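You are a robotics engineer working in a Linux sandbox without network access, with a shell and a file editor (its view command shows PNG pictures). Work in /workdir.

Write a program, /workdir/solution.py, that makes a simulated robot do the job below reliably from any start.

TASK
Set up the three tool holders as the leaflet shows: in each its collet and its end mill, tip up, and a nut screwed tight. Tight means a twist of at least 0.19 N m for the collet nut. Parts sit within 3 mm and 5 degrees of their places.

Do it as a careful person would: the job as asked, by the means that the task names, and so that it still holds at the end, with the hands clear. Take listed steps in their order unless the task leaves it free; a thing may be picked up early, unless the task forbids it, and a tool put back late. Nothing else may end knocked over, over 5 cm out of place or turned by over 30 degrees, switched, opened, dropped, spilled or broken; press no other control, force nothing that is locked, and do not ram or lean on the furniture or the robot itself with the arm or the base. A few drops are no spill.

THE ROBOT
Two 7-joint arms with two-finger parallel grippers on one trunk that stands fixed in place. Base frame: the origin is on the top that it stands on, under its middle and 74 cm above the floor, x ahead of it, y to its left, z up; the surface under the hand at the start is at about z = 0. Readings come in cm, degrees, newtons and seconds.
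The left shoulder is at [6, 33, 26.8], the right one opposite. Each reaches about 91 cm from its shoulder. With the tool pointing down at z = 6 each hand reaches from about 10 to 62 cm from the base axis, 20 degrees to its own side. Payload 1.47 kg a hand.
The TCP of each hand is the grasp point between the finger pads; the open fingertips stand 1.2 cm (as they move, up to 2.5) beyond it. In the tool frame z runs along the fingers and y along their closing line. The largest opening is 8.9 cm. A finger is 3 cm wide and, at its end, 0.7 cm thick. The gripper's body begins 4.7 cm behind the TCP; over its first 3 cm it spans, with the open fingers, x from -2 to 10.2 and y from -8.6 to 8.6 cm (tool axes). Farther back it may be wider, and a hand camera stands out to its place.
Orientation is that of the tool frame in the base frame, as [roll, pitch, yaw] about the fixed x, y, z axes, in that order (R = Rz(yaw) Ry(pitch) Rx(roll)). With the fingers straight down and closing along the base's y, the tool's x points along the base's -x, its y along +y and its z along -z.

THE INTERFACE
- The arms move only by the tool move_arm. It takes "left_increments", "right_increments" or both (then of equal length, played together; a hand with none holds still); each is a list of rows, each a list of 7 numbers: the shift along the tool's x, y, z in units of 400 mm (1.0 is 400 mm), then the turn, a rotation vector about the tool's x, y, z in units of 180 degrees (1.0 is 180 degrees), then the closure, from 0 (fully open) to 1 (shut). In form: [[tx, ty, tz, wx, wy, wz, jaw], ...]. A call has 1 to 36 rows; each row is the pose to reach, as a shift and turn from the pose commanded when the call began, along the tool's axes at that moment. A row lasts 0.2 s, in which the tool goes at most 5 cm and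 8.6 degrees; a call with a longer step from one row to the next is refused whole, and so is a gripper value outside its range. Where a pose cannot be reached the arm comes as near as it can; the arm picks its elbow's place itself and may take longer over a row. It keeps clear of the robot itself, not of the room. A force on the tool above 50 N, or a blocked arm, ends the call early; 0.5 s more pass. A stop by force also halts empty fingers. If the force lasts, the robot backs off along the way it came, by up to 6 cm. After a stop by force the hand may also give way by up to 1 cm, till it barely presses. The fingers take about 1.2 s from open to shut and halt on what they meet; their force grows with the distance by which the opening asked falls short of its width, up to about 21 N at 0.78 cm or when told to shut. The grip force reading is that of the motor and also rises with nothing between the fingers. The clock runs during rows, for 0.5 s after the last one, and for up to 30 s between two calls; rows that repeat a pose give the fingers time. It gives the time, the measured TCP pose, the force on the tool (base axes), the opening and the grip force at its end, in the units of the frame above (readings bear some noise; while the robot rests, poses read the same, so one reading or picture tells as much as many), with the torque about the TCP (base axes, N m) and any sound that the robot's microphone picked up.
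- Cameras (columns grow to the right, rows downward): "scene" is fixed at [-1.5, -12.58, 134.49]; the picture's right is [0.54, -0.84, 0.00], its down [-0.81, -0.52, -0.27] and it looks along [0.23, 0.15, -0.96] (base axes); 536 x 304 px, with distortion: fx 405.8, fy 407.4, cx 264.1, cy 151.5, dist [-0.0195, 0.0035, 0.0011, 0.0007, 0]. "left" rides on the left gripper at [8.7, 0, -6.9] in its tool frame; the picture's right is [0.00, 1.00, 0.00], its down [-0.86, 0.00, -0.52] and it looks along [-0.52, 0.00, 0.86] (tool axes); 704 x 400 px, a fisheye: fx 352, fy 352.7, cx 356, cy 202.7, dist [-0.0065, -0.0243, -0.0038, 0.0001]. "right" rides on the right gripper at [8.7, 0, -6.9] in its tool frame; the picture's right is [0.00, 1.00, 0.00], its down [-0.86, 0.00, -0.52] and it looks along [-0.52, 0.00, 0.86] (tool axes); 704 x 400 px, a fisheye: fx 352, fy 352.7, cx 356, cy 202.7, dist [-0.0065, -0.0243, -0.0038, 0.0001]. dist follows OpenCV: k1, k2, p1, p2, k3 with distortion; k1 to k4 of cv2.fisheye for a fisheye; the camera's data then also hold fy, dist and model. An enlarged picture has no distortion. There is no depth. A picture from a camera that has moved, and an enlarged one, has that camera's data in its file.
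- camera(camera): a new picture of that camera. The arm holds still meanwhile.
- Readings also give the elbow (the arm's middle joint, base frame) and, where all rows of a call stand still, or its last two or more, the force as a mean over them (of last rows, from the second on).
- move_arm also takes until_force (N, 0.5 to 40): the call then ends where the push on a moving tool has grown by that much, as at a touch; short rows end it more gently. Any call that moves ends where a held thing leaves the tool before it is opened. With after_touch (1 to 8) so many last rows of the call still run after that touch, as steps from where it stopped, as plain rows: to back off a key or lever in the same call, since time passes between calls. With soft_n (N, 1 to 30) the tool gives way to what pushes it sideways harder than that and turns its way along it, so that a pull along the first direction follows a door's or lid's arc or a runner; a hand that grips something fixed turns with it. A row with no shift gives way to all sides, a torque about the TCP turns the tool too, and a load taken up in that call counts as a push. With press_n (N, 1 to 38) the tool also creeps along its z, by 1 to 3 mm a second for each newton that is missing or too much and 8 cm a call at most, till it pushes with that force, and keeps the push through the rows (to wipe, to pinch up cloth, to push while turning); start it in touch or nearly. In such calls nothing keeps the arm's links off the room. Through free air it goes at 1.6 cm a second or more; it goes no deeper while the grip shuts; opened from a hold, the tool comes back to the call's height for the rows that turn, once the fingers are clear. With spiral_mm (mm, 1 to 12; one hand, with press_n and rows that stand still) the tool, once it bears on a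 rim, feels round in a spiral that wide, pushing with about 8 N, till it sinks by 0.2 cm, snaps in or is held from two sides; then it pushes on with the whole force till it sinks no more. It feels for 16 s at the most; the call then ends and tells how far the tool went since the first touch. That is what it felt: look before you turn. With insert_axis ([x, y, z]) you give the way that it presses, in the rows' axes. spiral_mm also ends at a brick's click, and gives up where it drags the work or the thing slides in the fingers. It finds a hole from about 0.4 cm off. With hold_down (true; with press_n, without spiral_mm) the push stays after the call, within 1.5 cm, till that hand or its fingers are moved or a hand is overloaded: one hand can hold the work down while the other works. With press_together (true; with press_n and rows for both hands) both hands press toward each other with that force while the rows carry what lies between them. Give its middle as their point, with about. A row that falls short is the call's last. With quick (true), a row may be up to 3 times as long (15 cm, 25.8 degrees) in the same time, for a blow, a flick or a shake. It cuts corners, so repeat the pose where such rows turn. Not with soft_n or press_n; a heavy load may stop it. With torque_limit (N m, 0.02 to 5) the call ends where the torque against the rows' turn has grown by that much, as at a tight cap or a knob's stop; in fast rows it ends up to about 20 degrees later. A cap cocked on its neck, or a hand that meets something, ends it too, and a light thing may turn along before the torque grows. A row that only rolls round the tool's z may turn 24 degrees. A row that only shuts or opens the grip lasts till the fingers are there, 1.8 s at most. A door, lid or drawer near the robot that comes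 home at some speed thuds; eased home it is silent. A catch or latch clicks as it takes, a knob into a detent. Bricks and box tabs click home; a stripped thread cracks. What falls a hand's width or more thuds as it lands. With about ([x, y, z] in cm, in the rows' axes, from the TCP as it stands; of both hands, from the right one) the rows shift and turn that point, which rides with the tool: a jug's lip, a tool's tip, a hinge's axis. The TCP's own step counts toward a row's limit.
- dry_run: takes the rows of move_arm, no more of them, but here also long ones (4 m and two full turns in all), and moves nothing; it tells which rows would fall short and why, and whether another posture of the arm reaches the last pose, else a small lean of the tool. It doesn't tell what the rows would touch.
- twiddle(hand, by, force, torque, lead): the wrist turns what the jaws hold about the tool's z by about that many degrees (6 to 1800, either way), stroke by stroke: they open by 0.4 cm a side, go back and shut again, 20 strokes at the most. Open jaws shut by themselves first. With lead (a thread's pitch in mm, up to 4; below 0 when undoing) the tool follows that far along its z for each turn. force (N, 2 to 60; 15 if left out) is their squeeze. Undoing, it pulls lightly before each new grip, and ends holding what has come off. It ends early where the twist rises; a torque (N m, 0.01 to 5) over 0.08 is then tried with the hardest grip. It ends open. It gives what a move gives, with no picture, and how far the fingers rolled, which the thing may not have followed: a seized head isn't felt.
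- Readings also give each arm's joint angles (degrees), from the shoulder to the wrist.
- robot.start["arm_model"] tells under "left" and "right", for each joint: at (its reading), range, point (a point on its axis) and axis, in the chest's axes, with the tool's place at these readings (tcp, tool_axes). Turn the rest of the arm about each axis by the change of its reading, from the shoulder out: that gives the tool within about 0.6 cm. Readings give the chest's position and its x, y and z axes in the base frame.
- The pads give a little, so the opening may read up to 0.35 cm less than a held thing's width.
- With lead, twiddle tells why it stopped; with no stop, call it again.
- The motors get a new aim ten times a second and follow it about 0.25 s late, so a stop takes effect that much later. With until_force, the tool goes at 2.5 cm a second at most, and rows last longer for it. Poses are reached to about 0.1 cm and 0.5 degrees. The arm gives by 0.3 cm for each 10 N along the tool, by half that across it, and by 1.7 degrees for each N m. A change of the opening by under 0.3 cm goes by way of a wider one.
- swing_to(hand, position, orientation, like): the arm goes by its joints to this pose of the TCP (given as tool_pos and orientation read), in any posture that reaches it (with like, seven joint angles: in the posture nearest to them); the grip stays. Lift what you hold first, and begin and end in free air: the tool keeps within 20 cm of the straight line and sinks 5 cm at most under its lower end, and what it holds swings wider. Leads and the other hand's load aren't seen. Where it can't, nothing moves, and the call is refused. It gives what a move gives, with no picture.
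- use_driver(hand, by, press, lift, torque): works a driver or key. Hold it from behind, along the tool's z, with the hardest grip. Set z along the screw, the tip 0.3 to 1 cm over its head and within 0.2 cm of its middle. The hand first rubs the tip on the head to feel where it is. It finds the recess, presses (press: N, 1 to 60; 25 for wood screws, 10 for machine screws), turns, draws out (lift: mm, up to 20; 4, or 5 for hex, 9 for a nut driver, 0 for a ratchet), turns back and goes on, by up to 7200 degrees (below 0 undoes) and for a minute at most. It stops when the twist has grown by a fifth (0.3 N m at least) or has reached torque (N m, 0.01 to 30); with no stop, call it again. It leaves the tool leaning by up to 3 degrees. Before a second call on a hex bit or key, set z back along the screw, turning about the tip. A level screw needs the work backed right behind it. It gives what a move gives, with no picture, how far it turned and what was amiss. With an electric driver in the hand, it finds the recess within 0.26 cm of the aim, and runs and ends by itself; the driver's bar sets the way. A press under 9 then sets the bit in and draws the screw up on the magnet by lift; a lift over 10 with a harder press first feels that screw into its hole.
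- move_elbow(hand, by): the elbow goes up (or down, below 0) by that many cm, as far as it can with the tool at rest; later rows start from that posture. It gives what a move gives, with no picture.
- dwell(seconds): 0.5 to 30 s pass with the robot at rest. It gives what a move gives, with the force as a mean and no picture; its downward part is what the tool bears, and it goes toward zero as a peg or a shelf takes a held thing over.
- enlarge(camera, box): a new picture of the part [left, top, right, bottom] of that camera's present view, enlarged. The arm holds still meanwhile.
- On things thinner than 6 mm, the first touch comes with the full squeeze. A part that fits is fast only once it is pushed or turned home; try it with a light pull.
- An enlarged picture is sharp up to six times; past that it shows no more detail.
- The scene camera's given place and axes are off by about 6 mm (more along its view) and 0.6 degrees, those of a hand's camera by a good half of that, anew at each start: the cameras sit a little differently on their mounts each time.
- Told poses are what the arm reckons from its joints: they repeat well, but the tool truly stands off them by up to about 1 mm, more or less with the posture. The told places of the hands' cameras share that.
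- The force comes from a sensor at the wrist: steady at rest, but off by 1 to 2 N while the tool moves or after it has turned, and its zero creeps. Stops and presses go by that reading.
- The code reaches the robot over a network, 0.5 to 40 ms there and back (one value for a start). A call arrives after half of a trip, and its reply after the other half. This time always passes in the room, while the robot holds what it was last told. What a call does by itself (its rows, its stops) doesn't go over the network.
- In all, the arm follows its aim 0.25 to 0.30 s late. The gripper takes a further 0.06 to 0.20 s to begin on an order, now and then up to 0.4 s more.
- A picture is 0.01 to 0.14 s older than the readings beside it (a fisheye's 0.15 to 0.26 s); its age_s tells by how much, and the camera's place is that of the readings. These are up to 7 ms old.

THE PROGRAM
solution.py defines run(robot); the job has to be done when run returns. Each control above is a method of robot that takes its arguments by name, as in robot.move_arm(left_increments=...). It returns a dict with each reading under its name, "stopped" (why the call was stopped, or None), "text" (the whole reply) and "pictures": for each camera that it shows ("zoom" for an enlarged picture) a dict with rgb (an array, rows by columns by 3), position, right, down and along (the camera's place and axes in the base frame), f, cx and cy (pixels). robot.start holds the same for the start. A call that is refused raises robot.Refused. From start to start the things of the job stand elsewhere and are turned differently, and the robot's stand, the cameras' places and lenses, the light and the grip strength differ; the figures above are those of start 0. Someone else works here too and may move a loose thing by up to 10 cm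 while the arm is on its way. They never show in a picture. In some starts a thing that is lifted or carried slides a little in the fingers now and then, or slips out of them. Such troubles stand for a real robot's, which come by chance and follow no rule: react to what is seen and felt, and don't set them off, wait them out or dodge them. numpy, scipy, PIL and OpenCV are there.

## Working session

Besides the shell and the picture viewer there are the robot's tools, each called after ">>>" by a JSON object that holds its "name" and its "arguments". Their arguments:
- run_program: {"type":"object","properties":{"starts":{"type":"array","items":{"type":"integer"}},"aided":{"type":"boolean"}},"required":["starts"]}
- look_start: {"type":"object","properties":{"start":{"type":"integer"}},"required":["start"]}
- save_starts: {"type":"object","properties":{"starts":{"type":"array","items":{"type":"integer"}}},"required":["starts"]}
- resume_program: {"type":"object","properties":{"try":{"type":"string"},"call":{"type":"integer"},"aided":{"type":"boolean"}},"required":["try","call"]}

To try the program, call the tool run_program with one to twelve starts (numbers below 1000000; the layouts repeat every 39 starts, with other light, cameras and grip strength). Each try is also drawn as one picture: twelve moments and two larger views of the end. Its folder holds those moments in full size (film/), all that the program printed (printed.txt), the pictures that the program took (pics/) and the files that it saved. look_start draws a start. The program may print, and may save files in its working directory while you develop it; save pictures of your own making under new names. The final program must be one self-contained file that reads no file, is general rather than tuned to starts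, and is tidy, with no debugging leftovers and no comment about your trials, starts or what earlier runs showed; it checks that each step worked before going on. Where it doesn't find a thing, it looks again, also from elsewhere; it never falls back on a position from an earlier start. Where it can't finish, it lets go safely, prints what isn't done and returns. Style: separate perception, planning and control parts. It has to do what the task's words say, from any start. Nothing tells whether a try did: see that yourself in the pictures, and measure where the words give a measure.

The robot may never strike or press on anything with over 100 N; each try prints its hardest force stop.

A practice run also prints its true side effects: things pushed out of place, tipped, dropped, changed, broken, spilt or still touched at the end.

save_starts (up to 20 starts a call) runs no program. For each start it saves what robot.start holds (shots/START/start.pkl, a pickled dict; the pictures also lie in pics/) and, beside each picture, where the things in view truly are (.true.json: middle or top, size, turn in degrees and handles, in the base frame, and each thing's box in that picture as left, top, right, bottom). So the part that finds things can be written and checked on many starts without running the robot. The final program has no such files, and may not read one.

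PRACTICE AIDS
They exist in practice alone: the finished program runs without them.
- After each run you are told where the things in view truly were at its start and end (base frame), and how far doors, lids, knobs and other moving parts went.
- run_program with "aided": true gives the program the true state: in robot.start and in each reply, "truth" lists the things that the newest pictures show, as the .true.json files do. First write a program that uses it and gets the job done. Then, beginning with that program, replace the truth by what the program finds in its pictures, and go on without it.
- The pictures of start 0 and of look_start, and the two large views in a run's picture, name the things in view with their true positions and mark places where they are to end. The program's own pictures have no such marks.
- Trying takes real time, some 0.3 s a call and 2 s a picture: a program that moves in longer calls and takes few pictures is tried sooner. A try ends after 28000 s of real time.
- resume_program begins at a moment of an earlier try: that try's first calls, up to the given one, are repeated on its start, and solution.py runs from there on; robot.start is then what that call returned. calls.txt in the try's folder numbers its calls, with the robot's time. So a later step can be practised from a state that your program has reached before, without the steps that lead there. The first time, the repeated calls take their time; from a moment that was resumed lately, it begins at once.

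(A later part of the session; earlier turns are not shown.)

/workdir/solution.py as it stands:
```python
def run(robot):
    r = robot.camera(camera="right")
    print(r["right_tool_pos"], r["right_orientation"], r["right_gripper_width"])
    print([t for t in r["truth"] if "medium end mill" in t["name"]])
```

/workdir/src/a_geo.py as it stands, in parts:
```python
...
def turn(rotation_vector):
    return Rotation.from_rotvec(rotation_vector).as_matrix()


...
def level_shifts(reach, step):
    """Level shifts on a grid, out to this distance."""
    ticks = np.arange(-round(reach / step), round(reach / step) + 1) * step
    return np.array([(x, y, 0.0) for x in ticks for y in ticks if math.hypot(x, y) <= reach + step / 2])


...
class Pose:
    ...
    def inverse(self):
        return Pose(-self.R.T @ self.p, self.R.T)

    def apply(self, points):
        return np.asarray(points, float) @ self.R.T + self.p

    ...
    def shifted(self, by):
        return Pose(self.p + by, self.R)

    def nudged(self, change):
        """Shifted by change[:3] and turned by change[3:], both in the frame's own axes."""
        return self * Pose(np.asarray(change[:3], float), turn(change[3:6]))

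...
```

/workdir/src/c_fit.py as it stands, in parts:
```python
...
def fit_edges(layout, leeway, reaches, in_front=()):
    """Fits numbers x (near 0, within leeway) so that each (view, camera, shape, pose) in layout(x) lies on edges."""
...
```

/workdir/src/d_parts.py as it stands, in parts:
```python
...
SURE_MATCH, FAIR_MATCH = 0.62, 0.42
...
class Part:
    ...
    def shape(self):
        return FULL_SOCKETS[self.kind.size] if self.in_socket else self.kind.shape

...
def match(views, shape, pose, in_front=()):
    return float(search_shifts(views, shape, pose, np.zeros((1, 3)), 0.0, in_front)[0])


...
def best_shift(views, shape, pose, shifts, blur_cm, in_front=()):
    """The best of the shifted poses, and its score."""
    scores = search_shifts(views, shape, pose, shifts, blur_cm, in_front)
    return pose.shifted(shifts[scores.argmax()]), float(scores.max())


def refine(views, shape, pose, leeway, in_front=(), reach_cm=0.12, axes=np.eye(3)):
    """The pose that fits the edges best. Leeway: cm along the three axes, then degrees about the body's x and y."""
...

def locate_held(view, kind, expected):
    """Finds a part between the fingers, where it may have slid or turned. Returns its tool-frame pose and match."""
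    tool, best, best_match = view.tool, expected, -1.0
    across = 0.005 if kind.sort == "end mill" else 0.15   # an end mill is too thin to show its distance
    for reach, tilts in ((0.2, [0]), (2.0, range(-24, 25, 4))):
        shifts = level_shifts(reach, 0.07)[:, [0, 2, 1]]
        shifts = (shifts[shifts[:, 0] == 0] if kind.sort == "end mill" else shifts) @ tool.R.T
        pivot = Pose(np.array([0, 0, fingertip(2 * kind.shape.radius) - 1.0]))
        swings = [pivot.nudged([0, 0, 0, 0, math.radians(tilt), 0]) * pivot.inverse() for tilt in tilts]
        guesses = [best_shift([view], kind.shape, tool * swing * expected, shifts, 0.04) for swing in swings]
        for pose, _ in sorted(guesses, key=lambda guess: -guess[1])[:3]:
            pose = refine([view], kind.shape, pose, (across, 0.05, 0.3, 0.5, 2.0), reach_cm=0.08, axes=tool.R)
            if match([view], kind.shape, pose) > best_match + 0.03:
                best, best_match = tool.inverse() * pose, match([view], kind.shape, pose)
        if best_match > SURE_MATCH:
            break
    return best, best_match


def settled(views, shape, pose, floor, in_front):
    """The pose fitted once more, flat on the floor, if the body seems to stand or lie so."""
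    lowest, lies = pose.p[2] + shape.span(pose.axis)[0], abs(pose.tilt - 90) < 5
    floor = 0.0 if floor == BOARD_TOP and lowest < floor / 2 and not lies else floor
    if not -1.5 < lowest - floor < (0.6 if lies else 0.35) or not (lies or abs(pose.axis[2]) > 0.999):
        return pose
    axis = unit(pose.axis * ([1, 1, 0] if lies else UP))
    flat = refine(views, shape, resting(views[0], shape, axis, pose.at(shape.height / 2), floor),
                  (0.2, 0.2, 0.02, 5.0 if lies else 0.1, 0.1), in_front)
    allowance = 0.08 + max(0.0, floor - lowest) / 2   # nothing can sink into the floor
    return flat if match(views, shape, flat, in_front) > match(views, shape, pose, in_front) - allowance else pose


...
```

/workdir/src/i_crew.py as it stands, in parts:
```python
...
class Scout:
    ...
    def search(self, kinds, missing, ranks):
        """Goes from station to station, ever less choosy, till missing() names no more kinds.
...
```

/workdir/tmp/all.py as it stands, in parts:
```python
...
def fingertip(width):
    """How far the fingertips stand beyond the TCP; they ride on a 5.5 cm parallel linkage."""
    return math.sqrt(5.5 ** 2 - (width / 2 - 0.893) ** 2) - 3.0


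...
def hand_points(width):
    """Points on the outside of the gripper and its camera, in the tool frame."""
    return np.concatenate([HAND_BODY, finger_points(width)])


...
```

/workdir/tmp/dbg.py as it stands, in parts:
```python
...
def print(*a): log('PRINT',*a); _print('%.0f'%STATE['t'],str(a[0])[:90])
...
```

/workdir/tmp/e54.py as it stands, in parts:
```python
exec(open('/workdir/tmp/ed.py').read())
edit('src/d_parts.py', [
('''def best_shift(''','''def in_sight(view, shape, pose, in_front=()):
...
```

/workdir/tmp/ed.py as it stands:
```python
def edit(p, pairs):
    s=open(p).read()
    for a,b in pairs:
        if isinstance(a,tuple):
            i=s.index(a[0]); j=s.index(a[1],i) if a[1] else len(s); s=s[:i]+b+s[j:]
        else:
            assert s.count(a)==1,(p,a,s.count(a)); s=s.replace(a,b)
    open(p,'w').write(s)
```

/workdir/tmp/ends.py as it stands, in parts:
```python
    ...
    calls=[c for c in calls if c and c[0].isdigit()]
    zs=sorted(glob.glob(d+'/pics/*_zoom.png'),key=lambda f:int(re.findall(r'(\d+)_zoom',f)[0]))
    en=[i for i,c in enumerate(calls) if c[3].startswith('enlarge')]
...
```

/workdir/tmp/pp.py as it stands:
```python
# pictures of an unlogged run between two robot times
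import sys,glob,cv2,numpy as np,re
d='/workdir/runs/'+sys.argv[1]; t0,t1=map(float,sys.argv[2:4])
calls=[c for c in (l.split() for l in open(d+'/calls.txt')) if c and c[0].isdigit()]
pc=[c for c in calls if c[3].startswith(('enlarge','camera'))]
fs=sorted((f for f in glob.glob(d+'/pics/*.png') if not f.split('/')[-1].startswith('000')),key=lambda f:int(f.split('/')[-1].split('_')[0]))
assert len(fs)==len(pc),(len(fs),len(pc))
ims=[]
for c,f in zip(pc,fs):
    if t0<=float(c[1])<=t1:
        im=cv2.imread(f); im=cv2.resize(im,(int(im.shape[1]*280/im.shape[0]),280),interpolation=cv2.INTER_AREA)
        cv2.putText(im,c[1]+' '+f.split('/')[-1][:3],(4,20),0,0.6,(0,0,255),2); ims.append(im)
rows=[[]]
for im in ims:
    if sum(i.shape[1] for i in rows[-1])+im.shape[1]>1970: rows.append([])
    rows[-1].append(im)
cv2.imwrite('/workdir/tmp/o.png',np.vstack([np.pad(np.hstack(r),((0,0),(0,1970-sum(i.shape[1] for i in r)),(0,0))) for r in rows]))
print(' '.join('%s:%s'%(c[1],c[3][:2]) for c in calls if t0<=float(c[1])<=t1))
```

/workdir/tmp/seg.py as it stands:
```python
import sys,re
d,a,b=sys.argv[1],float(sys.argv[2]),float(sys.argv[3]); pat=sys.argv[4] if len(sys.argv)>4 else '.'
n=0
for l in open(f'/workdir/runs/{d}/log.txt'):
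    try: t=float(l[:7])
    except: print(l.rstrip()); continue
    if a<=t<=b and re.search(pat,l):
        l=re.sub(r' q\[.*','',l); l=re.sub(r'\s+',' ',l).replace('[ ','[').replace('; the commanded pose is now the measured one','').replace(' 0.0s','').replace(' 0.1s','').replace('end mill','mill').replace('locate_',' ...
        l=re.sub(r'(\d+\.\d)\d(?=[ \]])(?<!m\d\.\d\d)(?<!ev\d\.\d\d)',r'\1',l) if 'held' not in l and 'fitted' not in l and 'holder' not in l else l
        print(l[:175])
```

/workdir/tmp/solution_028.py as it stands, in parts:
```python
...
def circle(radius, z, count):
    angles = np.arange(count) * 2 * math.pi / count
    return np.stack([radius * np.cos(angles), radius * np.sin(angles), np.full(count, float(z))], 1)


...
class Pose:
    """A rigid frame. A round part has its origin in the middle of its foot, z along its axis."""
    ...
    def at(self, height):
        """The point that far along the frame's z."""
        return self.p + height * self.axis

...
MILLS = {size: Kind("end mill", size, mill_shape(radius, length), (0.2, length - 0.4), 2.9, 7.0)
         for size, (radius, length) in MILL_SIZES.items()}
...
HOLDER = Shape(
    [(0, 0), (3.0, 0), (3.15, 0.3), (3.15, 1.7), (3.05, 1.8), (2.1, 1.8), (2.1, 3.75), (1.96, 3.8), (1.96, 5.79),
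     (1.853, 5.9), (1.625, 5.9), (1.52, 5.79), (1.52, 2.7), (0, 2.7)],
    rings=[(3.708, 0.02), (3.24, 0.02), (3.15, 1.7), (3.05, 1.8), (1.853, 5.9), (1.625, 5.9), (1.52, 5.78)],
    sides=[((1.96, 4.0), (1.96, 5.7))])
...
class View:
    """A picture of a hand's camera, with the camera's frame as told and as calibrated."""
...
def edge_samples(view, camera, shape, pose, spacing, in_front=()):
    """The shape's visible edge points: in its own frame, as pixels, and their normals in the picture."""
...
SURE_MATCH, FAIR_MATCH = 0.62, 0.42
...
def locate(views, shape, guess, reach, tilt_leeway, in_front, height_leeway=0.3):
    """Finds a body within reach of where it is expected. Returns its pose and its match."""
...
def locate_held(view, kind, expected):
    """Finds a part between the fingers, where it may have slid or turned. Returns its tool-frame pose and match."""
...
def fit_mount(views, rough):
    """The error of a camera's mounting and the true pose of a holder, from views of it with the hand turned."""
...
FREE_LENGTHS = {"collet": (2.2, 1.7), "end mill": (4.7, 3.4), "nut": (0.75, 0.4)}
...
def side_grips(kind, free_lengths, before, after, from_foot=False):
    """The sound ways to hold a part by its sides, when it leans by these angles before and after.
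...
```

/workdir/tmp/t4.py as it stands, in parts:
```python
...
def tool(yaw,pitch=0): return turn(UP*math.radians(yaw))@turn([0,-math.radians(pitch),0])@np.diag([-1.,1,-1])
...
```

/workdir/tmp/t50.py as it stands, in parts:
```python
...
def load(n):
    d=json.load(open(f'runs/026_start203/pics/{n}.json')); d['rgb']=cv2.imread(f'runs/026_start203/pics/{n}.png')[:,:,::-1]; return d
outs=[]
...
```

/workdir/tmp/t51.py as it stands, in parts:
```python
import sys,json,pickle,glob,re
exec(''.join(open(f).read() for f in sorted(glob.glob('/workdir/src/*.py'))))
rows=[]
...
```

>>> {"name": "resume_program", "arguments": {"try": "runs/028_start220", "call": 195, "aided": true}}

```text
start 220: the program crashed; ended at 247 s after 1 calls; force stops 0; side effects: cc mill is still touched; picture: runs/029_start220/film.png
truly, at the start (base frame, cm): setting block middle [32.6, -4.5, 6.7], turned -86.0 degrees; small collet middle [38.9, 13.3, 2.9], turned -16.0 degrees; small end mill middle [27.6, -26.4, 4.6], turned -87.0 degrees; medium collet middle [17.0, 10.8, 2.1], turned -12.0 degrees; medium end mill middle [34.8, -29.0, 5.0], turned -87.0 degrees; large collet middle [25.8, 28.6, 2.9], turned 90.0 degrees; large end mill middle [42.0, -31.6, 5.4], turned -87.0 degrees; collet nut middle [48.1, 17.8, 1.1], turned -89.0 degrees; collet nut middle [35.1, 33.6, 1.1], turned -96.0 degrees; collet nut middle [27.2, 14.8, 2.0], turned -171.0 degrees; end mill board middle [34.4, -29.0, 1.7], turned -87.0 degrees; leaflet middle [64.9, 0.5, 13.3], turned -87.0 degrees; blue t-shirt middle [61.9, -44.3, 4.4], its own corners (two of the hem, then the upper outer ends) [[61.8, -32.0, 0.2], [62.6, -46.2, 0.1], [52.3, -34.1, 0.1], [67.6, -37.1, 0.1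]], the middle of its top edge [58.5, -57.9, 0.5], 13% lying open; collet board middle [33.5, 20.5, 0.9], turned -90.0 degrees
truly, at the end (base frame, cm): setting block middle [32.6, -4.5, 6.7], turned -86.0 degrees; small collet middle [28.4, 3.7, 12.4], turned 36.0 degrees; small end mill middle [28.4, 3.7, 14.1], turned -45.0 degrees; medium collet middle [38.1, -4.1, 12.4], turned 1.0 degrees; medium end mill middle [38.0, -4.1, 23.0], turned -64.0 degrees; large collet middle [29.5, -13.2, 12.4], turned 86.0 degrees; large end mill middle [42.0, -31.6, 5.4], turned -87.0 degrees; collet nut middle [48.1, 17.8, 1.1], turned -89.0 degrees; collet nut middle [35.1, 33.6, 1.1], turned -96.0 degrees; collet nut middle [27.2, 14.8, 2.0], turned -171.0 degrees; leaflet middle [64.9, 0.5, 13.3], turned -87.0 degrees; collet board middle [33.5, 20.5, 0.9], turned -90.0 degrees; end mill board middle [34.4, -29.0, 1.7], turned -87.0 degrees; grey t-shirt middle [61.4, 35.2, 5.4], its own corners (two of the hem, then the upper outer ends) [[58.5, 26.4, 0.2], [60.3, 31.2, 0.1], [67.5, 24.9, 1.7], [65.7, 28.0, 0.5]], the middle of its top edge [61.9, 38.2, 9.8], 10% lying open
Traceback (most recent call last):
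  File "solution.py", line 3, in run
    print(r["right_tool_pos"], r["right_orientation"], r["right_gripper_width"])
          ~^^^^^^^^^^^^^^^^^^
KeyError: 'right_tool_pos'
```

```bash
cd /workdir; cp tmp/solution_028.py solution.py; ls runs/028_start220/pics | grep zoom.png | head -12 | tr '\n' ' '; cat > tmp/t52.py <<'EOF'
import sys,json,pickle,glob,re
exec(''.join(open(f).read() for f in sorted(glob.glob('/workdir/src/*.py'))))
np.set_printoptions(suppress=True,precision=2)
D='runs/028_start220/pics/'
def load(n):
    d=json.load(open(D+f'{n}.json')); d['rgb']=cv2.imread(D+f'{n}.png')[:,:,::-1]; return d
zs=sorted(f.split('/')[-1][:-4] for f in glob.glob(D+'*_zoom.png'))
views=[View(load(n),jaw_width=8.88) for n in zs[6:9]]
seen=[]
for v in views:
    guess=min([[28.4,3.7,7.4],[38.1,-4.1,7.4],[29.5,-13.2,7.4]],key=lambda p:np.linalg.norm((v.tool.p-p)[:2]))
    p,s=locate([v],HOLDER,Pose(np.array(guess)),1.4,1.0,[]); seen.append(p); print(p.p,s)
he,_=fit_mount(views,seen); print(he)
k=MILLS['medium']; g=min(side_grips(k,FREE_LENGTHS['end mill'],0,0),key=lambda g:g.cost); held=g.held; print('grip',held.p,held.axis)
ims=[]
for n in ('224_zoom','231_zoom'):
    v=View(load(n),he,1.12)
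    h,m=locate_held(v,k,held); print(n,h.p,h.axis,m,'middle',(v.tool*h).at(4.15),'tool',v.tool.p)
    im=np.ascontiguousarray(v.rgb[:,:,::-1].astype(np.uint8))
    for pose,c in ((held,(0,0,255)),(h,(0,255,0))):
        _,px,_=edge_samples(v,v.camera,k.shape,v.tool*pose,0.1)
        for p in px: cv2.circle(im,tuple(int(x) for x in p),1,c,-1)
    ims.append(im); held=h if m>FAIR_MATCH else held
cv2.imwrite('tmp/o.png',np.hstack(ims))
EOF
python tmp/t52.py
```

```text
034_zoom.png 035_zoom.png 036_zoom.png 039_zoom.png 043_zoom.png 047_zoom.png 052_zoom.png 056_zoom.png 060_zoom.png 066_zoom.png 067_zoom.png 068_zoom.png [ 29.59 -13.13   7.55] 0.8953457491600337
[ 29.43 -13.04   7.54] 0.9134782020468105
[ 29.42 -13.24   7.6 ] 0.9074379790321074
[-0.11 -0.02  0.19 -0.    0.    0.  ]
grip [0.   0.   7.19] [ 0.  0. -1.]
224_zoom [ 0.   -0.04  7.33] [-0.  0. -1.] 0.5010812455252589 middle [38.06 -4.01 24.86] tool [38.06 -4.03 28.04]
231_zoom [-0.38 -0.05  9.27] [ 0.06  0.01 -1.  ] 0.6688086810179048 middle [ 34.44 -28.5   21.14] tool [ 34.79 -28.96  26.24]
```

View /workdir/tmp/o.png

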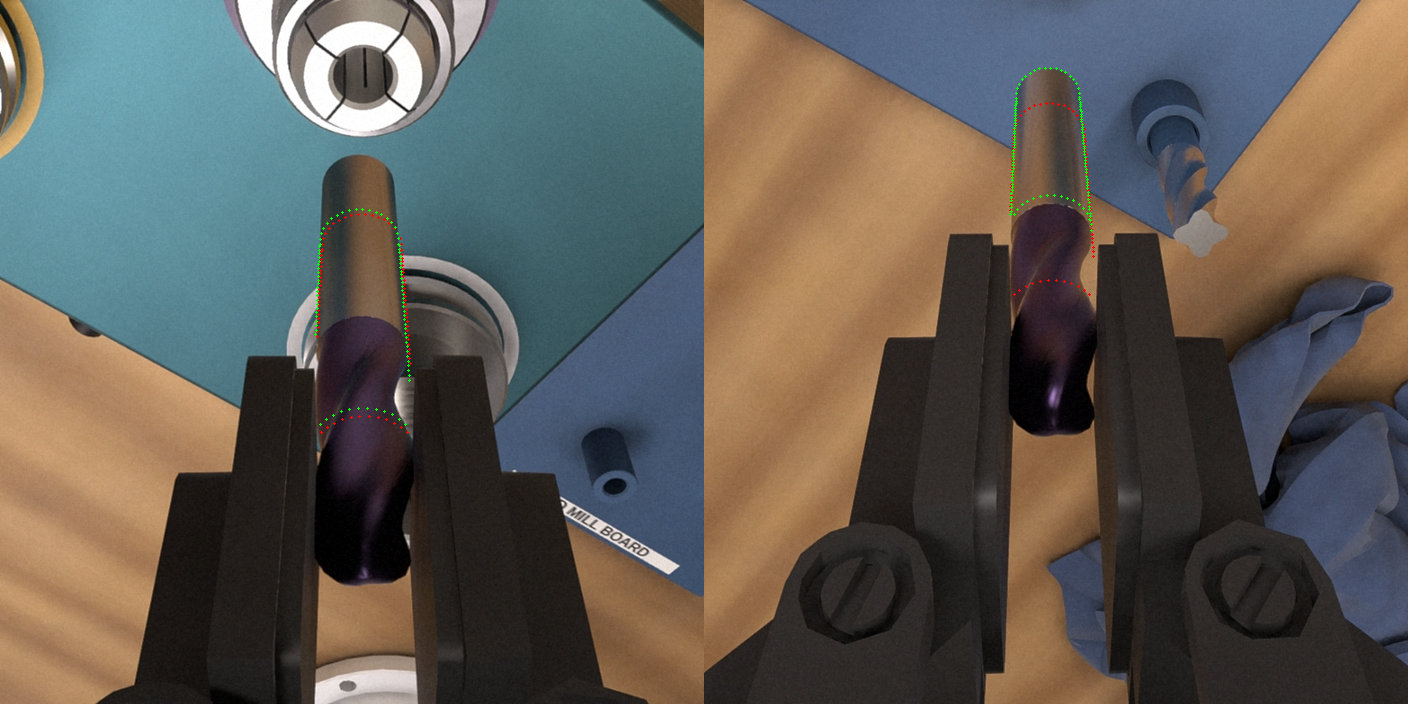

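```bash
cd /workdir; python - <<'EOF'
import glob,re,numpy as np
rows=[]
for f in sorted(glob.glob('runs/0[12]*/log.txt')):
    for l in open(f):
        m=re.search(r'locate_held (v\d+) \S+ \[([^\]]*)\] ax\[([^\]]*)\] m([-\d.]+) change \[([^\]]*)\] \| true (.*?) d=\[([^\]]*)\] t(\S+)',l)
        if m:
            ch=np.array(m[5].split(),float); d=np.array(m[7].split(),float)
            rows.append((f[5:-8],m[1],m[6],float(m[4]),ch,d,m[8],m[3]))
print(len(rows))
for r in rows:
    if int(r[0][:3])>=17 and (np.linalg.norm(r[4])>0.5 or np.linalg.norm(r[5])>0.4): print(*r)
for s in ('mill','collet nut','l collet','m collet','e collet'):
    ms=[r[3] for r in rows if r[2].endswith(s) and int(r[0][:3])>=22]; print(s,len(ms),np.percentile(ms,[0,2,10,50]).round(2))
EOF
```

```text
1270
017_start1 v087 large end mill 0.59 [-0.03 -0.02  1.98] [-0.02 -0.01  0.76] 0  0.01  0.   -1.  
017_start1 v089 large end mill 0.84 [0.02 0.   0.83] [-0.05  0.05 -0.11] 0  0. -0. -1.
021_start6 v293 collet nut 0.83 [-0.48 -0.01  0.42] [0.03 0.01 0.02] 22  0.36  0.01 -0.93
022_start23 v087 medium end mill 0.6 [-0.   -0.01  2.1 ] [0.09 0.01 0.37] 0  0. -0. -1.
024_start24 v122 collet nut 0.8 [0.16 0.01 0.52] [ 0.03 -0.13  0.02] 0 -0.17  0.   -0.99
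024_start28 v061 small end mill 0.84 [-0.03  0.    0.21] [0.14 0.29 0.27] 0  0.01  0.   -1.  
024_start28 v063 small end mill 0.74 [-0.01  0.01 -0.  ] [0.16 0.3  0.28] 1  0.01 -0.   -1.  
025_start123 v070 medium end mill 0.71 [ 0.35 -0.04  1.7 ] [ 0.01 -0.04  0.38] 0 -0.06  0.01 -1.  
025_start27 v041 small collet 0.74 [0.47 0.03 1.  ] [ 0.04 -0.05  0.04] 0 -0.49 -0.01 -0.87
027_start203 v087 collet nut 0.83 [-0.05  0.01  0.55] [-0.03 -0.06 -0.03] 0  0.  0. -1.
mill 212 [0.6  0.74 0.78 0.86]
collet nut 323 [0.54 0.63 0.68 0.78]
l collet 85 [0.66 0.67 0.69 0.74]
m collet 97 [0.59 0.63 0.68 0.77]
e collet 85 [0.57 0.62 0.67 0.72]
```

```bash
cd /workdir; cat > tmp/e55.py <<'EOF'
exec(open('/workdir/tmp/ed.py').read())
edit('src/d_parts.py', [
(('def locate_held(','def settled('),'''def locate_held(view, kind, expected):
    """Finds a part between the fingers, where it may have slid or turned. Returns its tool-frame pose and match.

    An end mill is too thin to show its distance, and its sides match even where it has slid along them.
    """
    tool, best, best_match, thin = view.tool, expected, -1.0, kind.sort == "end mill"
    pivot = Pose(np.array([0, 0, fingertip(2 * kind.shape.radius) - 1.0]))

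    def slid(tilt, reach):
        pose = tool * pivot.nudged([0, 0, 0, 0, math.radians(tilt), 0]) * pivot.inverse() * expected
        shifts = np.arange(-2 * reach, reach, 0.06)[:, None] * pose.axis if thin \\
            else level_shifts(reach, 0.07)[:, [0, 2, 1]] @ tool.R.T
        return best_shift([view], kind.shape, pose, shifts, 0.04)

    for reach, tilts in ((2.0 if thin else 0.2, [0]), (2.0, range(-24, 25, 4))):
        for pose, _ in sorted((slid(tilt, reach) for tilt in tilts), key=lambda guess: -guess[1])[:3]:
            leeway = (0.005 if thin else 0.15, 0.05, 0.3, 0.5, 2.0)
            pose = refine([view], kind.shape, pose, leeway, reach_cm=0.08, axes=tool.R)
            if match([view], kind.shape, pose) > best_match + 0.03:
                best, best_match = tool.inverse() * pose, match([view], kind.shape, pose)
        if best_match > SURE_MATCH + 0.1 * thin:
            break
    return best, best_match


'''),
])
EOF
cp src/d_parts.py tmp/d_old.py; python tmp/e55.py; cat > tmp/t53.py <<'EOF'
import sys,json,pickle,glob,re,time
src=lambda old:''.join(open('tmp/d_old.py' if old and 'd_parts' in f else f).read() for f in sorted(glob.glob('/workdir/src/*.py')))
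import types
mods=[]
for old in (1,0):
    m=types.ModuleType('m%d'%old); sys.modules[m.__name__]=m; exec(src(old),m.__dict__); mods.append(m)
import numpy as np,cv2
np.set_printoptions(suppress=True,precision=2)
res=[]
for f in sorted(glob.glob('runs/0[12]*/log.txt')):
    d=f[:-8]
    if int(d[5:8])<17: continue
    for l in open(f):
        m=re.search(r'locate_held (v\d+).*true (\w+) end mill',l)
        if not m: continue
        try: P=pickle.load(open(f'{d}/{m[1]}.pkl','rb'))
        except Exception: continue
        if 'mill' not in (P.get('kind') or ''): continue
        P['rgb']=cv2.imread(f'{d}/{m[1]}.jpg')[:,:,::-1]
        t=[t for t in P['truth'] if t['name']==P['kind']]
        if not t: continue
        out=[]
        for M in mods:
            k=M.MILLS[P['kind'].split()[0]]; v=M.View(P,P['he'],P['width']); e=M.Pose(*P['held'])
            h,s=M.locate_held(v,k,e); w=v.tool*h
            out.append((s,w.at(k.shape.height/2)-t[0]['centre'],w.tilt,np.linalg.norm(h.p-e.p)))
        res.append(out)
        if max(np.linalg.norm(o[1]) for o in out)>0.3 or out[1][3]>0.4 or out[1][0]<0.72: print(d[5:],m[1],P['kind'],'true t',t[0]['tilt'],*['| m%.2f %s t%.1f ch%.2f'%o for o in out])
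for i in (0,1): print(len(res),np.percentile([np.linalg.norm(r[i][1]) for r in res],[50,90,99,100]).round(2))
EOF
python tmp/t53.py; python tmp/t52.py
```

```text
017_start1 v087 large end mill true t 0 | m0.58 [-0.02 -0.01  0.76] t0.3 ch1.98 | m0.89 [-0.02 -0.01 -0.07] t0.2 ch2.81
017_start1 v089 large end mill true t 0 | m0.83 [-0.05  0.05 -0.11] t0.4 ch0.83 | m0.83 [-0.05  0.05 -0.12] t0.4 ch0.84
021_start5 v114 medium end mill true t 90 | m0.60 [-0.05  0.07 -0.06] t89.8 ch0.00 | m0.59 [-0.04  0.05 -0.08] t89.5 ch0.04
021_start5 v118 medium end mill true t 0 | m0.71 [ 0.05  0.06 -0.14] t0.3 ch0.05 | m0.69 [ 0.07  0.06 -0.05] t0.4 ch0.09
022_start23 v087 medium end mill true t 0 | m0.61 [0.09 0.01 0.39] t0.1 ch2.08 | m0.83 [0.08 0.01 0.15] t0.3 ch2.32
024_start24 v074 small end mill true t 1 | m0.82 [0.29 0.15 0.08] t0.3 ch0.01 | m0.82 [0.29 0.15 0.08] t0.3 ch0.01
024_start24 v094 medium end mill true t 2 | m0.90 [ 0.11 -0.02 -0.15] t1.4 ch0.26 | m0.78 [ 0.14 -0.05 -0.5 ] t4.0 ch0.56
024_start28 v061 small end mill true t 0 | m0.83 [0.14 0.29 0.27] t0.5 ch0.21 | m0.83 [0.14 0.29 0.27] t0.5 ch0.21
024_start28 v063 small end mill true t 1 | m0.73 [0.16 0.3  0.28] t0.3 ch0.01 | m0.73 [0.16 0.3  0.28] t0.3 ch0.01
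025_start123 v070 medium end mill true t 0 | m0.71 [ 0.01 -0.04  0.38] t3.0 ch1.73 | m0.87 [-0.06 -0.13 -0.18] t0.2 ch2.26
025_start123 v072 medium end mill true t 3 | m0.66 [ 0.07 -0.03  0.27] t0.1 ch0.05 | m0.73 [-0.21 -0.56 -0.75] t6.8 ch1.52
027_start203 v063 small end mill true t 1 | m0.91 [0.17 0.24 0.14] t0.3 ch0.30 | m0.91 [0.17 0.24 0.14] t0.3 ch0.30
027_start203 v065 small end mill true t 1 | m0.84 [0.21 0.23 0.16] t0.1 ch0.00 | m0.84 [0.21 0.23 0.16] t0.1 ch0.00
271 [0.13 0.21 0.4  0.76]
271 [0.13 0.21 0.43 0.96]
[ 29.59 -13.13   7.55] 0.8953457491600337
[ 29.43 -13.04   7.54] 0.9134782020468105
[ 29.42 -13.24   7.6 ] 0.9074379790321074
[-0.11 -0.02  0.19 -0.    0.    0.  ]
grip [0.   0.   7.19] [ 0.  0. -1.]
224_zoom [ 0.   -0.05  9.12] [-0.    0.01 -1.  ] 0.8263368555211833 middle [38.06 -4.01 23.07] tool [38.06 -4.03 28.04]
231_zoom [-0.49 -0.05  9.25] [ 0.06  0.01 -1.  ] 0.6599415895947635 middle [ 34.52 -28.61  21.14] tool [ 34.79 -28.96  26.24]
```

```bash
cd /workdir; cat > tmp/e56.py <<'EOF'
exec(open('/workdir/tmp/ed.py').read())
edit('src/d_parts.py', [
(('def locate_held(','def settled('),'''def slid(kind, held, x):
    """A held part after it has slid (along its axis, across it, toward a pad) and turned between the pads (about
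    their closing line, against it).
    """
    closing, pads = np.array([0.0, 1.0, 0.0]), (fingertip(2 * kind.shape.radius) - 1.0) * UP
    across = np.cross(closing, held.axis)
    shift = x[0] * held.axis + x[1] * across + x[2] * closing
    return Pose(pads, turn(x[3] * closing + x[4] * across)) * held.shifted(shift - pads)


def locate_held(view, kind, expected):
    """Finds a part between the fingers, where it may have slid or turned. Returns its tool-frame pose and match.

    An end mill is too thin to show its distance, and its sides match even where it has slid along them.
    """
    tool, shape, thin = view.tool, kind.shape, kind.sort == "end mill"

    def guess(tilt, reach):
        pose = tool * slid(kind, expected, [0, 0, 0, math.radians(tilt), 0])
        shifts = np.arange(-2 * reach, reach, 0.06)[:, None] * pose.axis if thin \\
            else level_shifts(reach, 0.07)[:, [0, 2, 1]] @ tool.R.T
        return best_shift([view], shape, pose, shifts, 0.04)

    def polished(held):
        leeway = 0.3, 0.005 if thin else 0.15, 0.05, math.radians(2.0), math.radians(0.5)
        x = fit_edges(lambda x: [(view, view.camera, shape, tool * slid(kind, held, x))], leeway, (5, 4, 3, 3, 2, 2))
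        return slid(kind, held, x)

    best, best_match = expected, -1.0
    for reach, tilts in ((2.0 if thin else 0.2, [0]), (2.0, range(-24, 25, 2 if thin else 4))):
        for pose, _ in sorted((guess(tilt, reach) for tilt in tilts), key=lambda entry: -entry[1])[:3]:
            held = polished(tool.inverse() * pose)
            if match([view], shape, tool * held) > best_match + 0.03:
                best, best_match = held, match([view], shape, tool * held)
        if best_match > SURE_MATCH + 0.15 * thin:
            break
    return best, best_match


'''),
])
EOF
python tmp/e56.py; python tmp/t53.py; python tmp/t52.py; sed -e 's/true (\\w+) end mill/true (\\w+) (collet|nut)/; s/if .mill. not in (P.get(.kind.) or ..): continue/if not (P.get("kind") or "").endswith(("nut","collet")): continue/; s/t=\[t for t in P\[.truth.\] if t\[.name.\]==P\[.kind.\]\]/t=sorted([t for t in P["truth"] if t["name"].endswith(P["kind"])],key=lambda t:np.linalg.norm(np.array(t["centre"])-P["position"]))/; s/k=M.MILLS\[P\[.kind.\].split()\[0\]\]/k=M.NUT if P["kind"]=="nut" else M.COLLETS[P["kind"].split()[0]]/; s/<17/<22/; s/ or out\[1\]\[0\]<0.72/ or out[1][0]<0.55/' tmp/t53.py > tmp/t54.py; echo "print([np.mean([r[i][0] for r in res]).round(3) for i in (0,1)])" >> tmp/t54.py; python tmp/t54.py
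```

```text
017_start1 v087 large end mill true t 0 | m0.58 [-0.02 -0.01  0.76] t0.3 ch1.98 | m0.90 [-0.03 -0.02 -0.1 ] t0.2 ch2.84
017_start1 v089 large end mill true t 0 | m0.83 [-0.05  0.05 -0.11] t0.4 ch0.83 | m0.83 [-0.04  0.06 -0.1 ] t0.3 ch0.82
021_start5 v114 medium end mill true t 90 | m0.60 [-0.05  0.07 -0.06] t89.8 ch0.00 | m0.60 [-0.06  0.07 -0.06] t89.8 ch0.01
021_start5 v118 medium end mill true t 0 | m0.71 [ 0.05  0.06 -0.14] t0.3 ch0.05 | m0.70 [ 0.05  0.06 -0.12] t0.3 ch0.04
022_start23 v087 medium end mill true t 0 | m0.61 [0.09 0.01 0.39] t0.1 ch2.08 | m0.83 [0.09 0.01 0.16] t0.2 ch2.31
024_start24 v074 small end mill true t 1 | m0.82 [0.29 0.15 0.08] t0.3 ch0.01 | m0.82 [0.28 0.15 0.08] t0.3 ch0.01
024_start28 v061 small end mill true t 0 | m0.83 [0.14 0.29 0.27] t0.5 ch0.21 | m0.84 [0.13 0.28 0.24] t0.6 ch0.25
024_start28 v063 small end mill true t 1 | m0.73 [0.16 0.3  0.28] t0.3 ch0.01 | m0.77 [0.15 0.29 0.27] t0.4 ch0.03
025_start123 v070 medium end mill true t 0 | m0.71 [ 0.01 -0.04  0.38] t3.0 ch1.73 | m0.87 [-0.04 -0.1  -0.12] t0.2 ch2.21
025_start123 v072 medium end mill true t 3 | m0.66 [ 0.07 -0.03  0.27] t0.1 ch0.05 | m0.85 [-0.01 -0.17 -0.26] t2.1 ch0.67
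025_start27 v089 large end mill true t 1 | m0.72 [0.05 0.08 0.05] t0.3 ch0.02 | m0.72 [0.05 0.09 0.05] t0.2 ch0.02
027_start203 v063 small end mill true t 1 | m0.91 [0.17 0.24 0.14] t0.3 ch0.30 | m0.91 [0.17 0.24 0.13] t0.3 ch0.31
027_start203 v065 small end mill true t 1 | m0.84 [0.21 0.23 0.16] t0.1 ch0.00 | m0.84 [0.21 0.23 0.16] t0.1 ch0.01
271 [0.13 0.21 0.4  0.76]
271 [0.13 0.2  0.34 0.43]
[ 29.59 -13.13   7.55] 0.8953457491600337
[ 29.43 -13.04   7.54] 0.9134782020468105
[ 29.42 -13.24   7.6 ] 0.9074379790321074
[-0.11 -0.02  0.19 -0.    0.    0.  ]
grip [0.   0.   7.19] [ 0.  0. -1.]
224_zoom [ 0.   -0.05  9.12] [-0.    0.01 -1.  ] 0.8262320664329909 middle [38.06 -4.01 23.07] tool [38.06 -4.03 28.04]
231_zoom [-0.3  -0.05  9.12] [ 0.04  0.01 -1.  ] 0.7766876461625334 middle [ 34.47 -28.53  21.29] tool [ 34.79 -28.96  26.24]
022_start14 v122 nut true t 88 | m0.53 [-0.03 -0.19  0.09] t86.8 ch0.23 | m0.53 [-0.03 -0.2   0.1 ] t86.9 ch0.23
022_start15 v124 nut true t 0 | m0.75 [-9.99  7.49  2.05] t0.4 ch0.05 | m0.75 [-9.99  7.49  2.05] t0.3 ch0.05
022_start18 v111 nut true t 0 | m0.67 [-9.51  8.13  2.14] t0.2 ch0.00 | m0.67 [-9.51  8.13  2.14] t0.2 ch0.00
022_start20 v154 nut true t 0 | m0.74 [-7.92 -9.71  2.07] t0.2 ch0.06 | m0.74 [-7.92 -9.71  2.07] t0.2 ch0.05
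024_start22 v127 nut true t 0 | m0.70 [ -7.19 -10.27   2.12] t0.6 ch0.01 | m0.70 [ -7.19 -10.27   2.12] t0.6 ch0.01
024_start24 v122 nut true t 0 | m0.77 [ 0.02 -0.12  0.01] t0.3 ch0.55 | m0.78 [ 0.01 -0.12  0.  ] t0.4 ch0.55
024_start24 v138 nut true t 0 | m0.71 [-9.06  8.42  1.77] t0.4 ch0.40 | m0.71 [-9.06  8.42  1.77] t0.4 ch0.40
024_start28 v114 nut true t 0 | m0.74 [-9.27 -8.17  2.14] t0.1 ch0.05 | m0.74 [-9.27 -8.17  2.14] t0.1 ch0.05
024_start30 v103 nut true t 0 | m0.64 [ -6.62 -10.67   2.13] t0.4 ch0.04 | m0.64 [ -6.62 -10.67   2.13] t0.4 ch0.04
024_start30 v115 nut true t 0 | m0.70 [-10.14   7.39   2.16] t0.1 ch0.05 | m0.70 [-10.14   7.39   2.16] t0.1 ch0.05
024_start33 v113 nut true t 0 | m0.71 [-8.89 -8.69  2.14] t0.4 ch0.03 | m0.71 [-8.89 -8.69  2.14] t0.4 ch0.03
025_start115 v156 nut true t 0 | m0.63 [-6.94 10.37  2.13] t0.2 ch0.03 | m0.62 [-6.94 10.37  2.13] t0.2 ch0.03
025_start116 v131 nut true t 0 | m0.74 [-9.17 -8.58  2.13] t0.2 ch0.01 | m0.74 [-9.17 -8.58  2.13] t0.2 ch0.01
025_start119 v101 nut true t 0 | m0.69 [-7.39 10.18  2.19] t0.2 ch0.01 | m0.69 [-7.39 10.18  2.19] t0.2 ch0.01
025_start120 v119 nut true t 0 | m0.77 [-10.5    6.88   2.12] t0.4 ch0.01 | m0.77 [-10.5    6.88   2.12] t0.4 ch0.01
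025_start122 v110 nut true t 0 | m0.63 [-6.35 10.9   2.16] t0.4 ch0.02 | m0.63 [-6.35 10.9   2.16] t0.4 ch0.02
025_start122 v136 nut true t 0 | m0.55 [0.07 0.05 0.04] t0.3 ch0.00 | m0.55 [0.07 0.05 0.04] t0.4 ch0.00
025_start27 v041 small collet true t 0 | m0.73 [ 0.04 -0.05  0.04] t0.3 ch1.11 | m0.73 [ 0.04 -0.05  0.04] t0.2 ch1.11
027_start200 v105 nut true t 0 | m0.70 [-6.49 10.72  2.08] t0.2 ch0.01 | m0.70 [-6.49 10.72  2.08] t0.2 ch0.01
027_start203 v087 nut true t 0 | m0.83 [-0.03 -0.06 -0.03] t0.3 ch0.56 | m0.83 [-0.03 -0.06 -0.03] t0.3 ch0.56
027_start203 v120 nut true t 0 | m0.79 [-9.06 -8.71  2.1 ] t0.1 ch0.00 | m0.79 [-9.06 -8.71  2.1 ] t0.1 ch0.00
590 [ 0.09  0.15 12.73 12.8 ]
590 [ 0.09  0.15 12.73 12.8 ]
[np.float64(0.747), np.float64(0.748)]
```

```bash
cd /workdir; python tmp/seg.py 027_start200 130 160 | cut -c1-260; grep -n "" runs/028_start217/calls.txt | awk '{print $2,$4}' | grep -n twiddle | head -20 | tr '\n' ' '
```

```text
 132.5 holder v040 [21.91 -4.07 7.4 ] moved [0. -0.01 0. ] m0.86 
 132.5 fitted v040 0.4s small collet [-0. 0. 2.91] t0.2 m0.76 | true small collet d=[-0.09 -0.07 -0.03] t0 
 132.5 fit medium collet medium 
 132.5 plan v040 0.2s left medium collet [31.5 42.0 2.0] t0.0 m0.73 | true medium collet d=[-0.0 -0.0 -0.0] t0 gt0 fr2.2 o4.6 c0.1+1.0+0.9 
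 137.6 loose v041 0.2s medium collet [31.5 42.0 2.0] t0.0 m0.72 | true medium collet d=[-0.0 -0.0 -0.0] t0 
 137.6 loose v041 medium collet [31.5 42.0 2.0] t180.0 m0.62 | true medium collet d=[-0.0 -0.0 -0.0] t0 
 137.6 review left [31. 42. 21.] v042 
 140.7 loose v043 0.2s medium collet [31.5 42.0 2.0] t0.0 m0.76 | true medium collet d=[-0.0 -0.0 -0.0] t0 
 140.7 loose v043 medium collet [31.5 42.0 2.0] t180.0 m0.55 | true medium collet d=[-0.0 -0.0 -0.0] t0 
 141.8 TRUTH medium collet now [35.4 44.2 2.1] t 0 before [array([31.6, 42.1, 2.1])] 
 144.2 TRUTH medium collet now [38. 45.6 2.1] t 0 before [array([31.6, 42.1, 2.1]), array([35.4, 44.2, 2.1])] 
 145.7 PRINT medium collet: the fingers stand at 0.0 cm 
 145.7 put_back left w0.0 
 145.7 let_go foot [31.5 42.0 0.0] F[-0.2, 0.1, -0.1] 
 149.0 review left [32. 42. 18.] v044 
 150.1 recognise v045 1.0s medium collet [37.9 45.5 2.0] t0.0 m0.72 | true medium collet d=[-0.0 -0.0 -0.0] t0 ev1.04 spot[38.5 45. 2. ] x1 
 150.1 plan v045 0.2s left medium collet [37.9 45.5 2.0] t0.0 m0.72 | true medium collet d=[-0.0 -0.0 -0.0] t0 gt0 fr2.2 o4.6 c0.1+1.0+1.1 
 156.4 loose v046 0.2s medium collet [37.9 45.5 2.0] t0.0 m0.71 | true medium collet d=[-0.0 -0.0 -0.0] t0 
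 156.4 loose v046 medium collet [37.9 45.5 2.0] t180.0 m0.58 | true medium collet d=[-0.0 -0.0 -0.0] t0 
 156.4 review left [38. 45. 21.] v047 
 159.4 loose v048 0.2s medium collet [38.0 45.5 2.0] t0.0 m0.80 | true medium collet d=[0.0 -0.0 -0.0] t0 
 159.4 loose v048 medium collet [38. 45.5 2.0] t180.0 m0.56 | true medium collet d=[0. -0.0 -0.0] t0 
280:407.3 twiddle 284:435.0 twiddle 288:462.5 twiddle 292:498.6 twiddle 332:587.0 twiddle 336:620.1 twiddle 340:652.7 twiddle 344:693.2 twiddle 418:862.8 twiddle 422:895.7 twiddle 426:928.8 twiddle 430:969.3 twiddle 
```

```bash
cd /workdir; python tmp/pp.py 028_start217 697 830
```

```text
705.6:sw 706.5:mo 713.6:mo 713.7:en 714.0:ca 715.6:mo 715.7:en 716.8:mo 719.2:mo 721.1:mo 722.9:mo 725.3:mo 726.9:sw 728.0:dw 728.1:en 736.9:mo 736.9:en 737.8:mo 739.7:mo 748.7:mo 755.2:sw 756.3:dw 756.3:en 764.8:mo 764.9:en 765.8:mo 768.8:mo 770.0:mo 772.2:mo 772.9:mo 774.1:dw 774.1:ca 782.5:sw 783.3:mo 789.7:mo 789.7:en 790.1:ca 791.8:mo 791.8:en 792.9:mo 795.3:mo 797.0:mo 798.7:mo 800.9:mo 803.5:sw 804.7:sw 805.9:dw 805.9:en 806.0:en 808.2:mo 808.2:en 808.4:en 809.3:mo 813.0:mo 813.0:en 813.1:en 814.0:mo 816.2:mo 817.4:mo 819.5:mo 819.6:en 820.7:mo 823.3:sw 825.1:sw 826.0:mo 827.2:dw 827.2:en 828.4:mo 829.2:mo
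```

View /workdir/tmp/o.png

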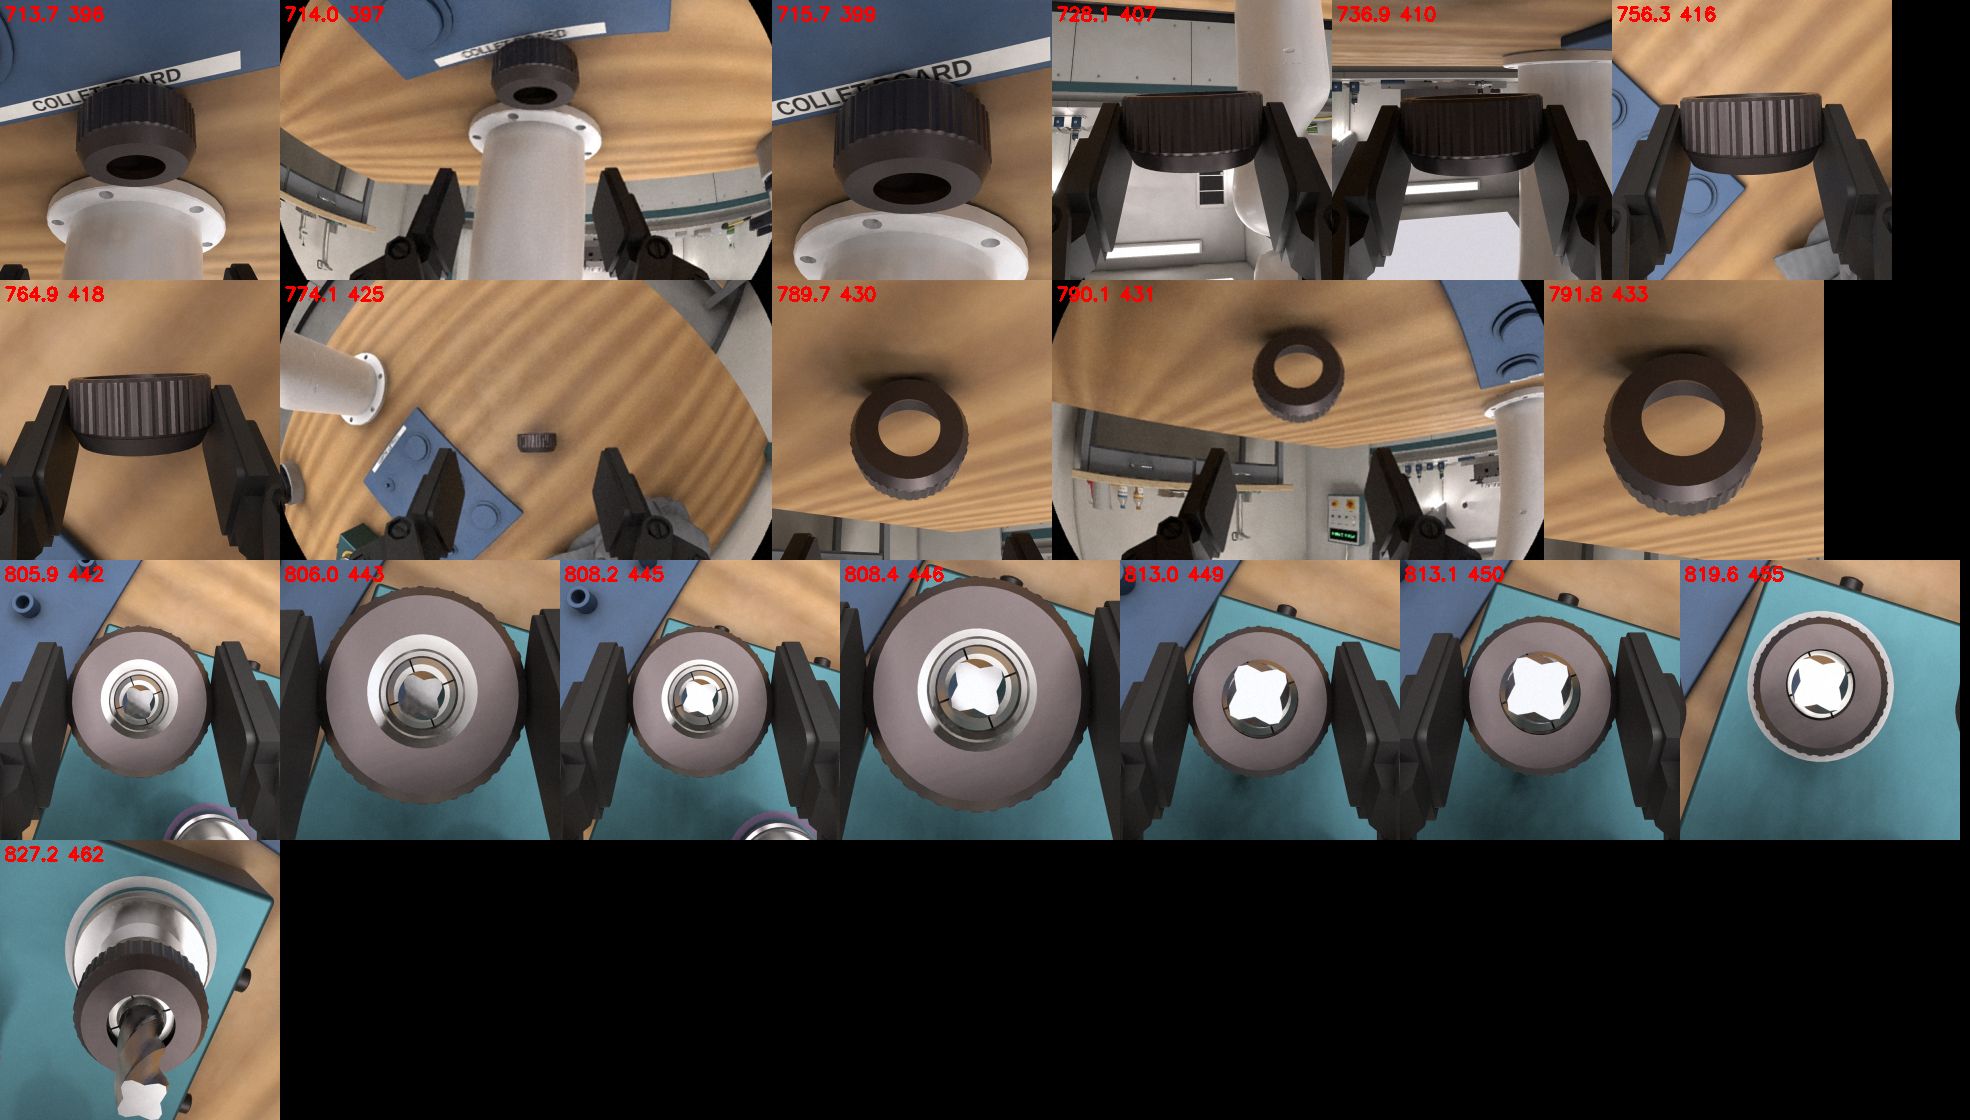

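```bash
cd /workdir; cat > tmp/t55.py <<'EOF'
import sys,json,pickle,glob,re
exec(''.join(open(f).read() for f in sorted(glob.glob('/workdir/src/*.py'))))
np.set_printoptions(suppress=True,precision=2)
D='runs/028_start217/pics/'
def load(n):
    d=json.load(open(D+f'{n}.json')); d['rgb']=cv2.imread(D+f'{n}.png')[:,:,::-1]; return d
for n in ('399_zoom','410_zoom'):
    v=View(load(n)); T=v.tool; print(n,T.p,T.R.round(2).tolist(),'cam',v.camera.p)
    pts=hand_points(4.92); w=T.apply(pts); o=np.argsort(w[:,2])
    body=T.apply(HAND_BODY); o=np.argsort(body[:,2])[:4]; print(HAND_BODY[o],body[o])
EOF
python tmp/t55.py; ls runs/028_start217/film; grep -n "73[6-9]\.\|748" runs/028_start217/calls.txt
```

```text
399_zoom [16.46 29.57  9.46] [[0.8, -0.32, -0.5], [-0.23, -0.95, 0.23], [-0.55, -0.07, -0.83]] cam [26.89 26.   10.42]
[[ 9.    1.4  -6.  ]
 [ 9.    0.   -6.  ]
 [ 9.   -1.4  -6.  ]
 [ 9.63  1.4  -6.87]] [[26.27 24.81  9.4 ]
 [26.71 26.13  9.5 ]
 [27.16 27.45  9.6 ]
 [27.21 24.46  9.77]]
410_zoom [26.1  46.25  6.15] [[0.54, 0.18, -0.82], [0.09, -0.98, -0.15], [-0.84, 0.0, -0.55]] cam [36.44 48.1   2.65]
[[10.9  -1.4  -8.6 ]
 [10.9   0.   -8.6 ]
 [10.9   1.4  -8.6 ]
 [10.27 -1.4  -7.73]] [[38.81 49.94  1.71]
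 [39.06 48.57  1.71]
 [39.3  47.19  1.72]
 [37.75 49.75  1.77]]
00_0s.png
01_23s.png
02_68s.png
03_103s.png
04_163s.png
05_205s.png
06_286s.png
07_355s.png
08_526s.png
09_653s.png
10_896s.png
11_977s.png
363:363 736.9 s move_arm
364:364 736.9 s enlarge
365:365 737.8 s move_arm
366:366 739.7 s move_arm
367:367 748.7 s move_arm
```

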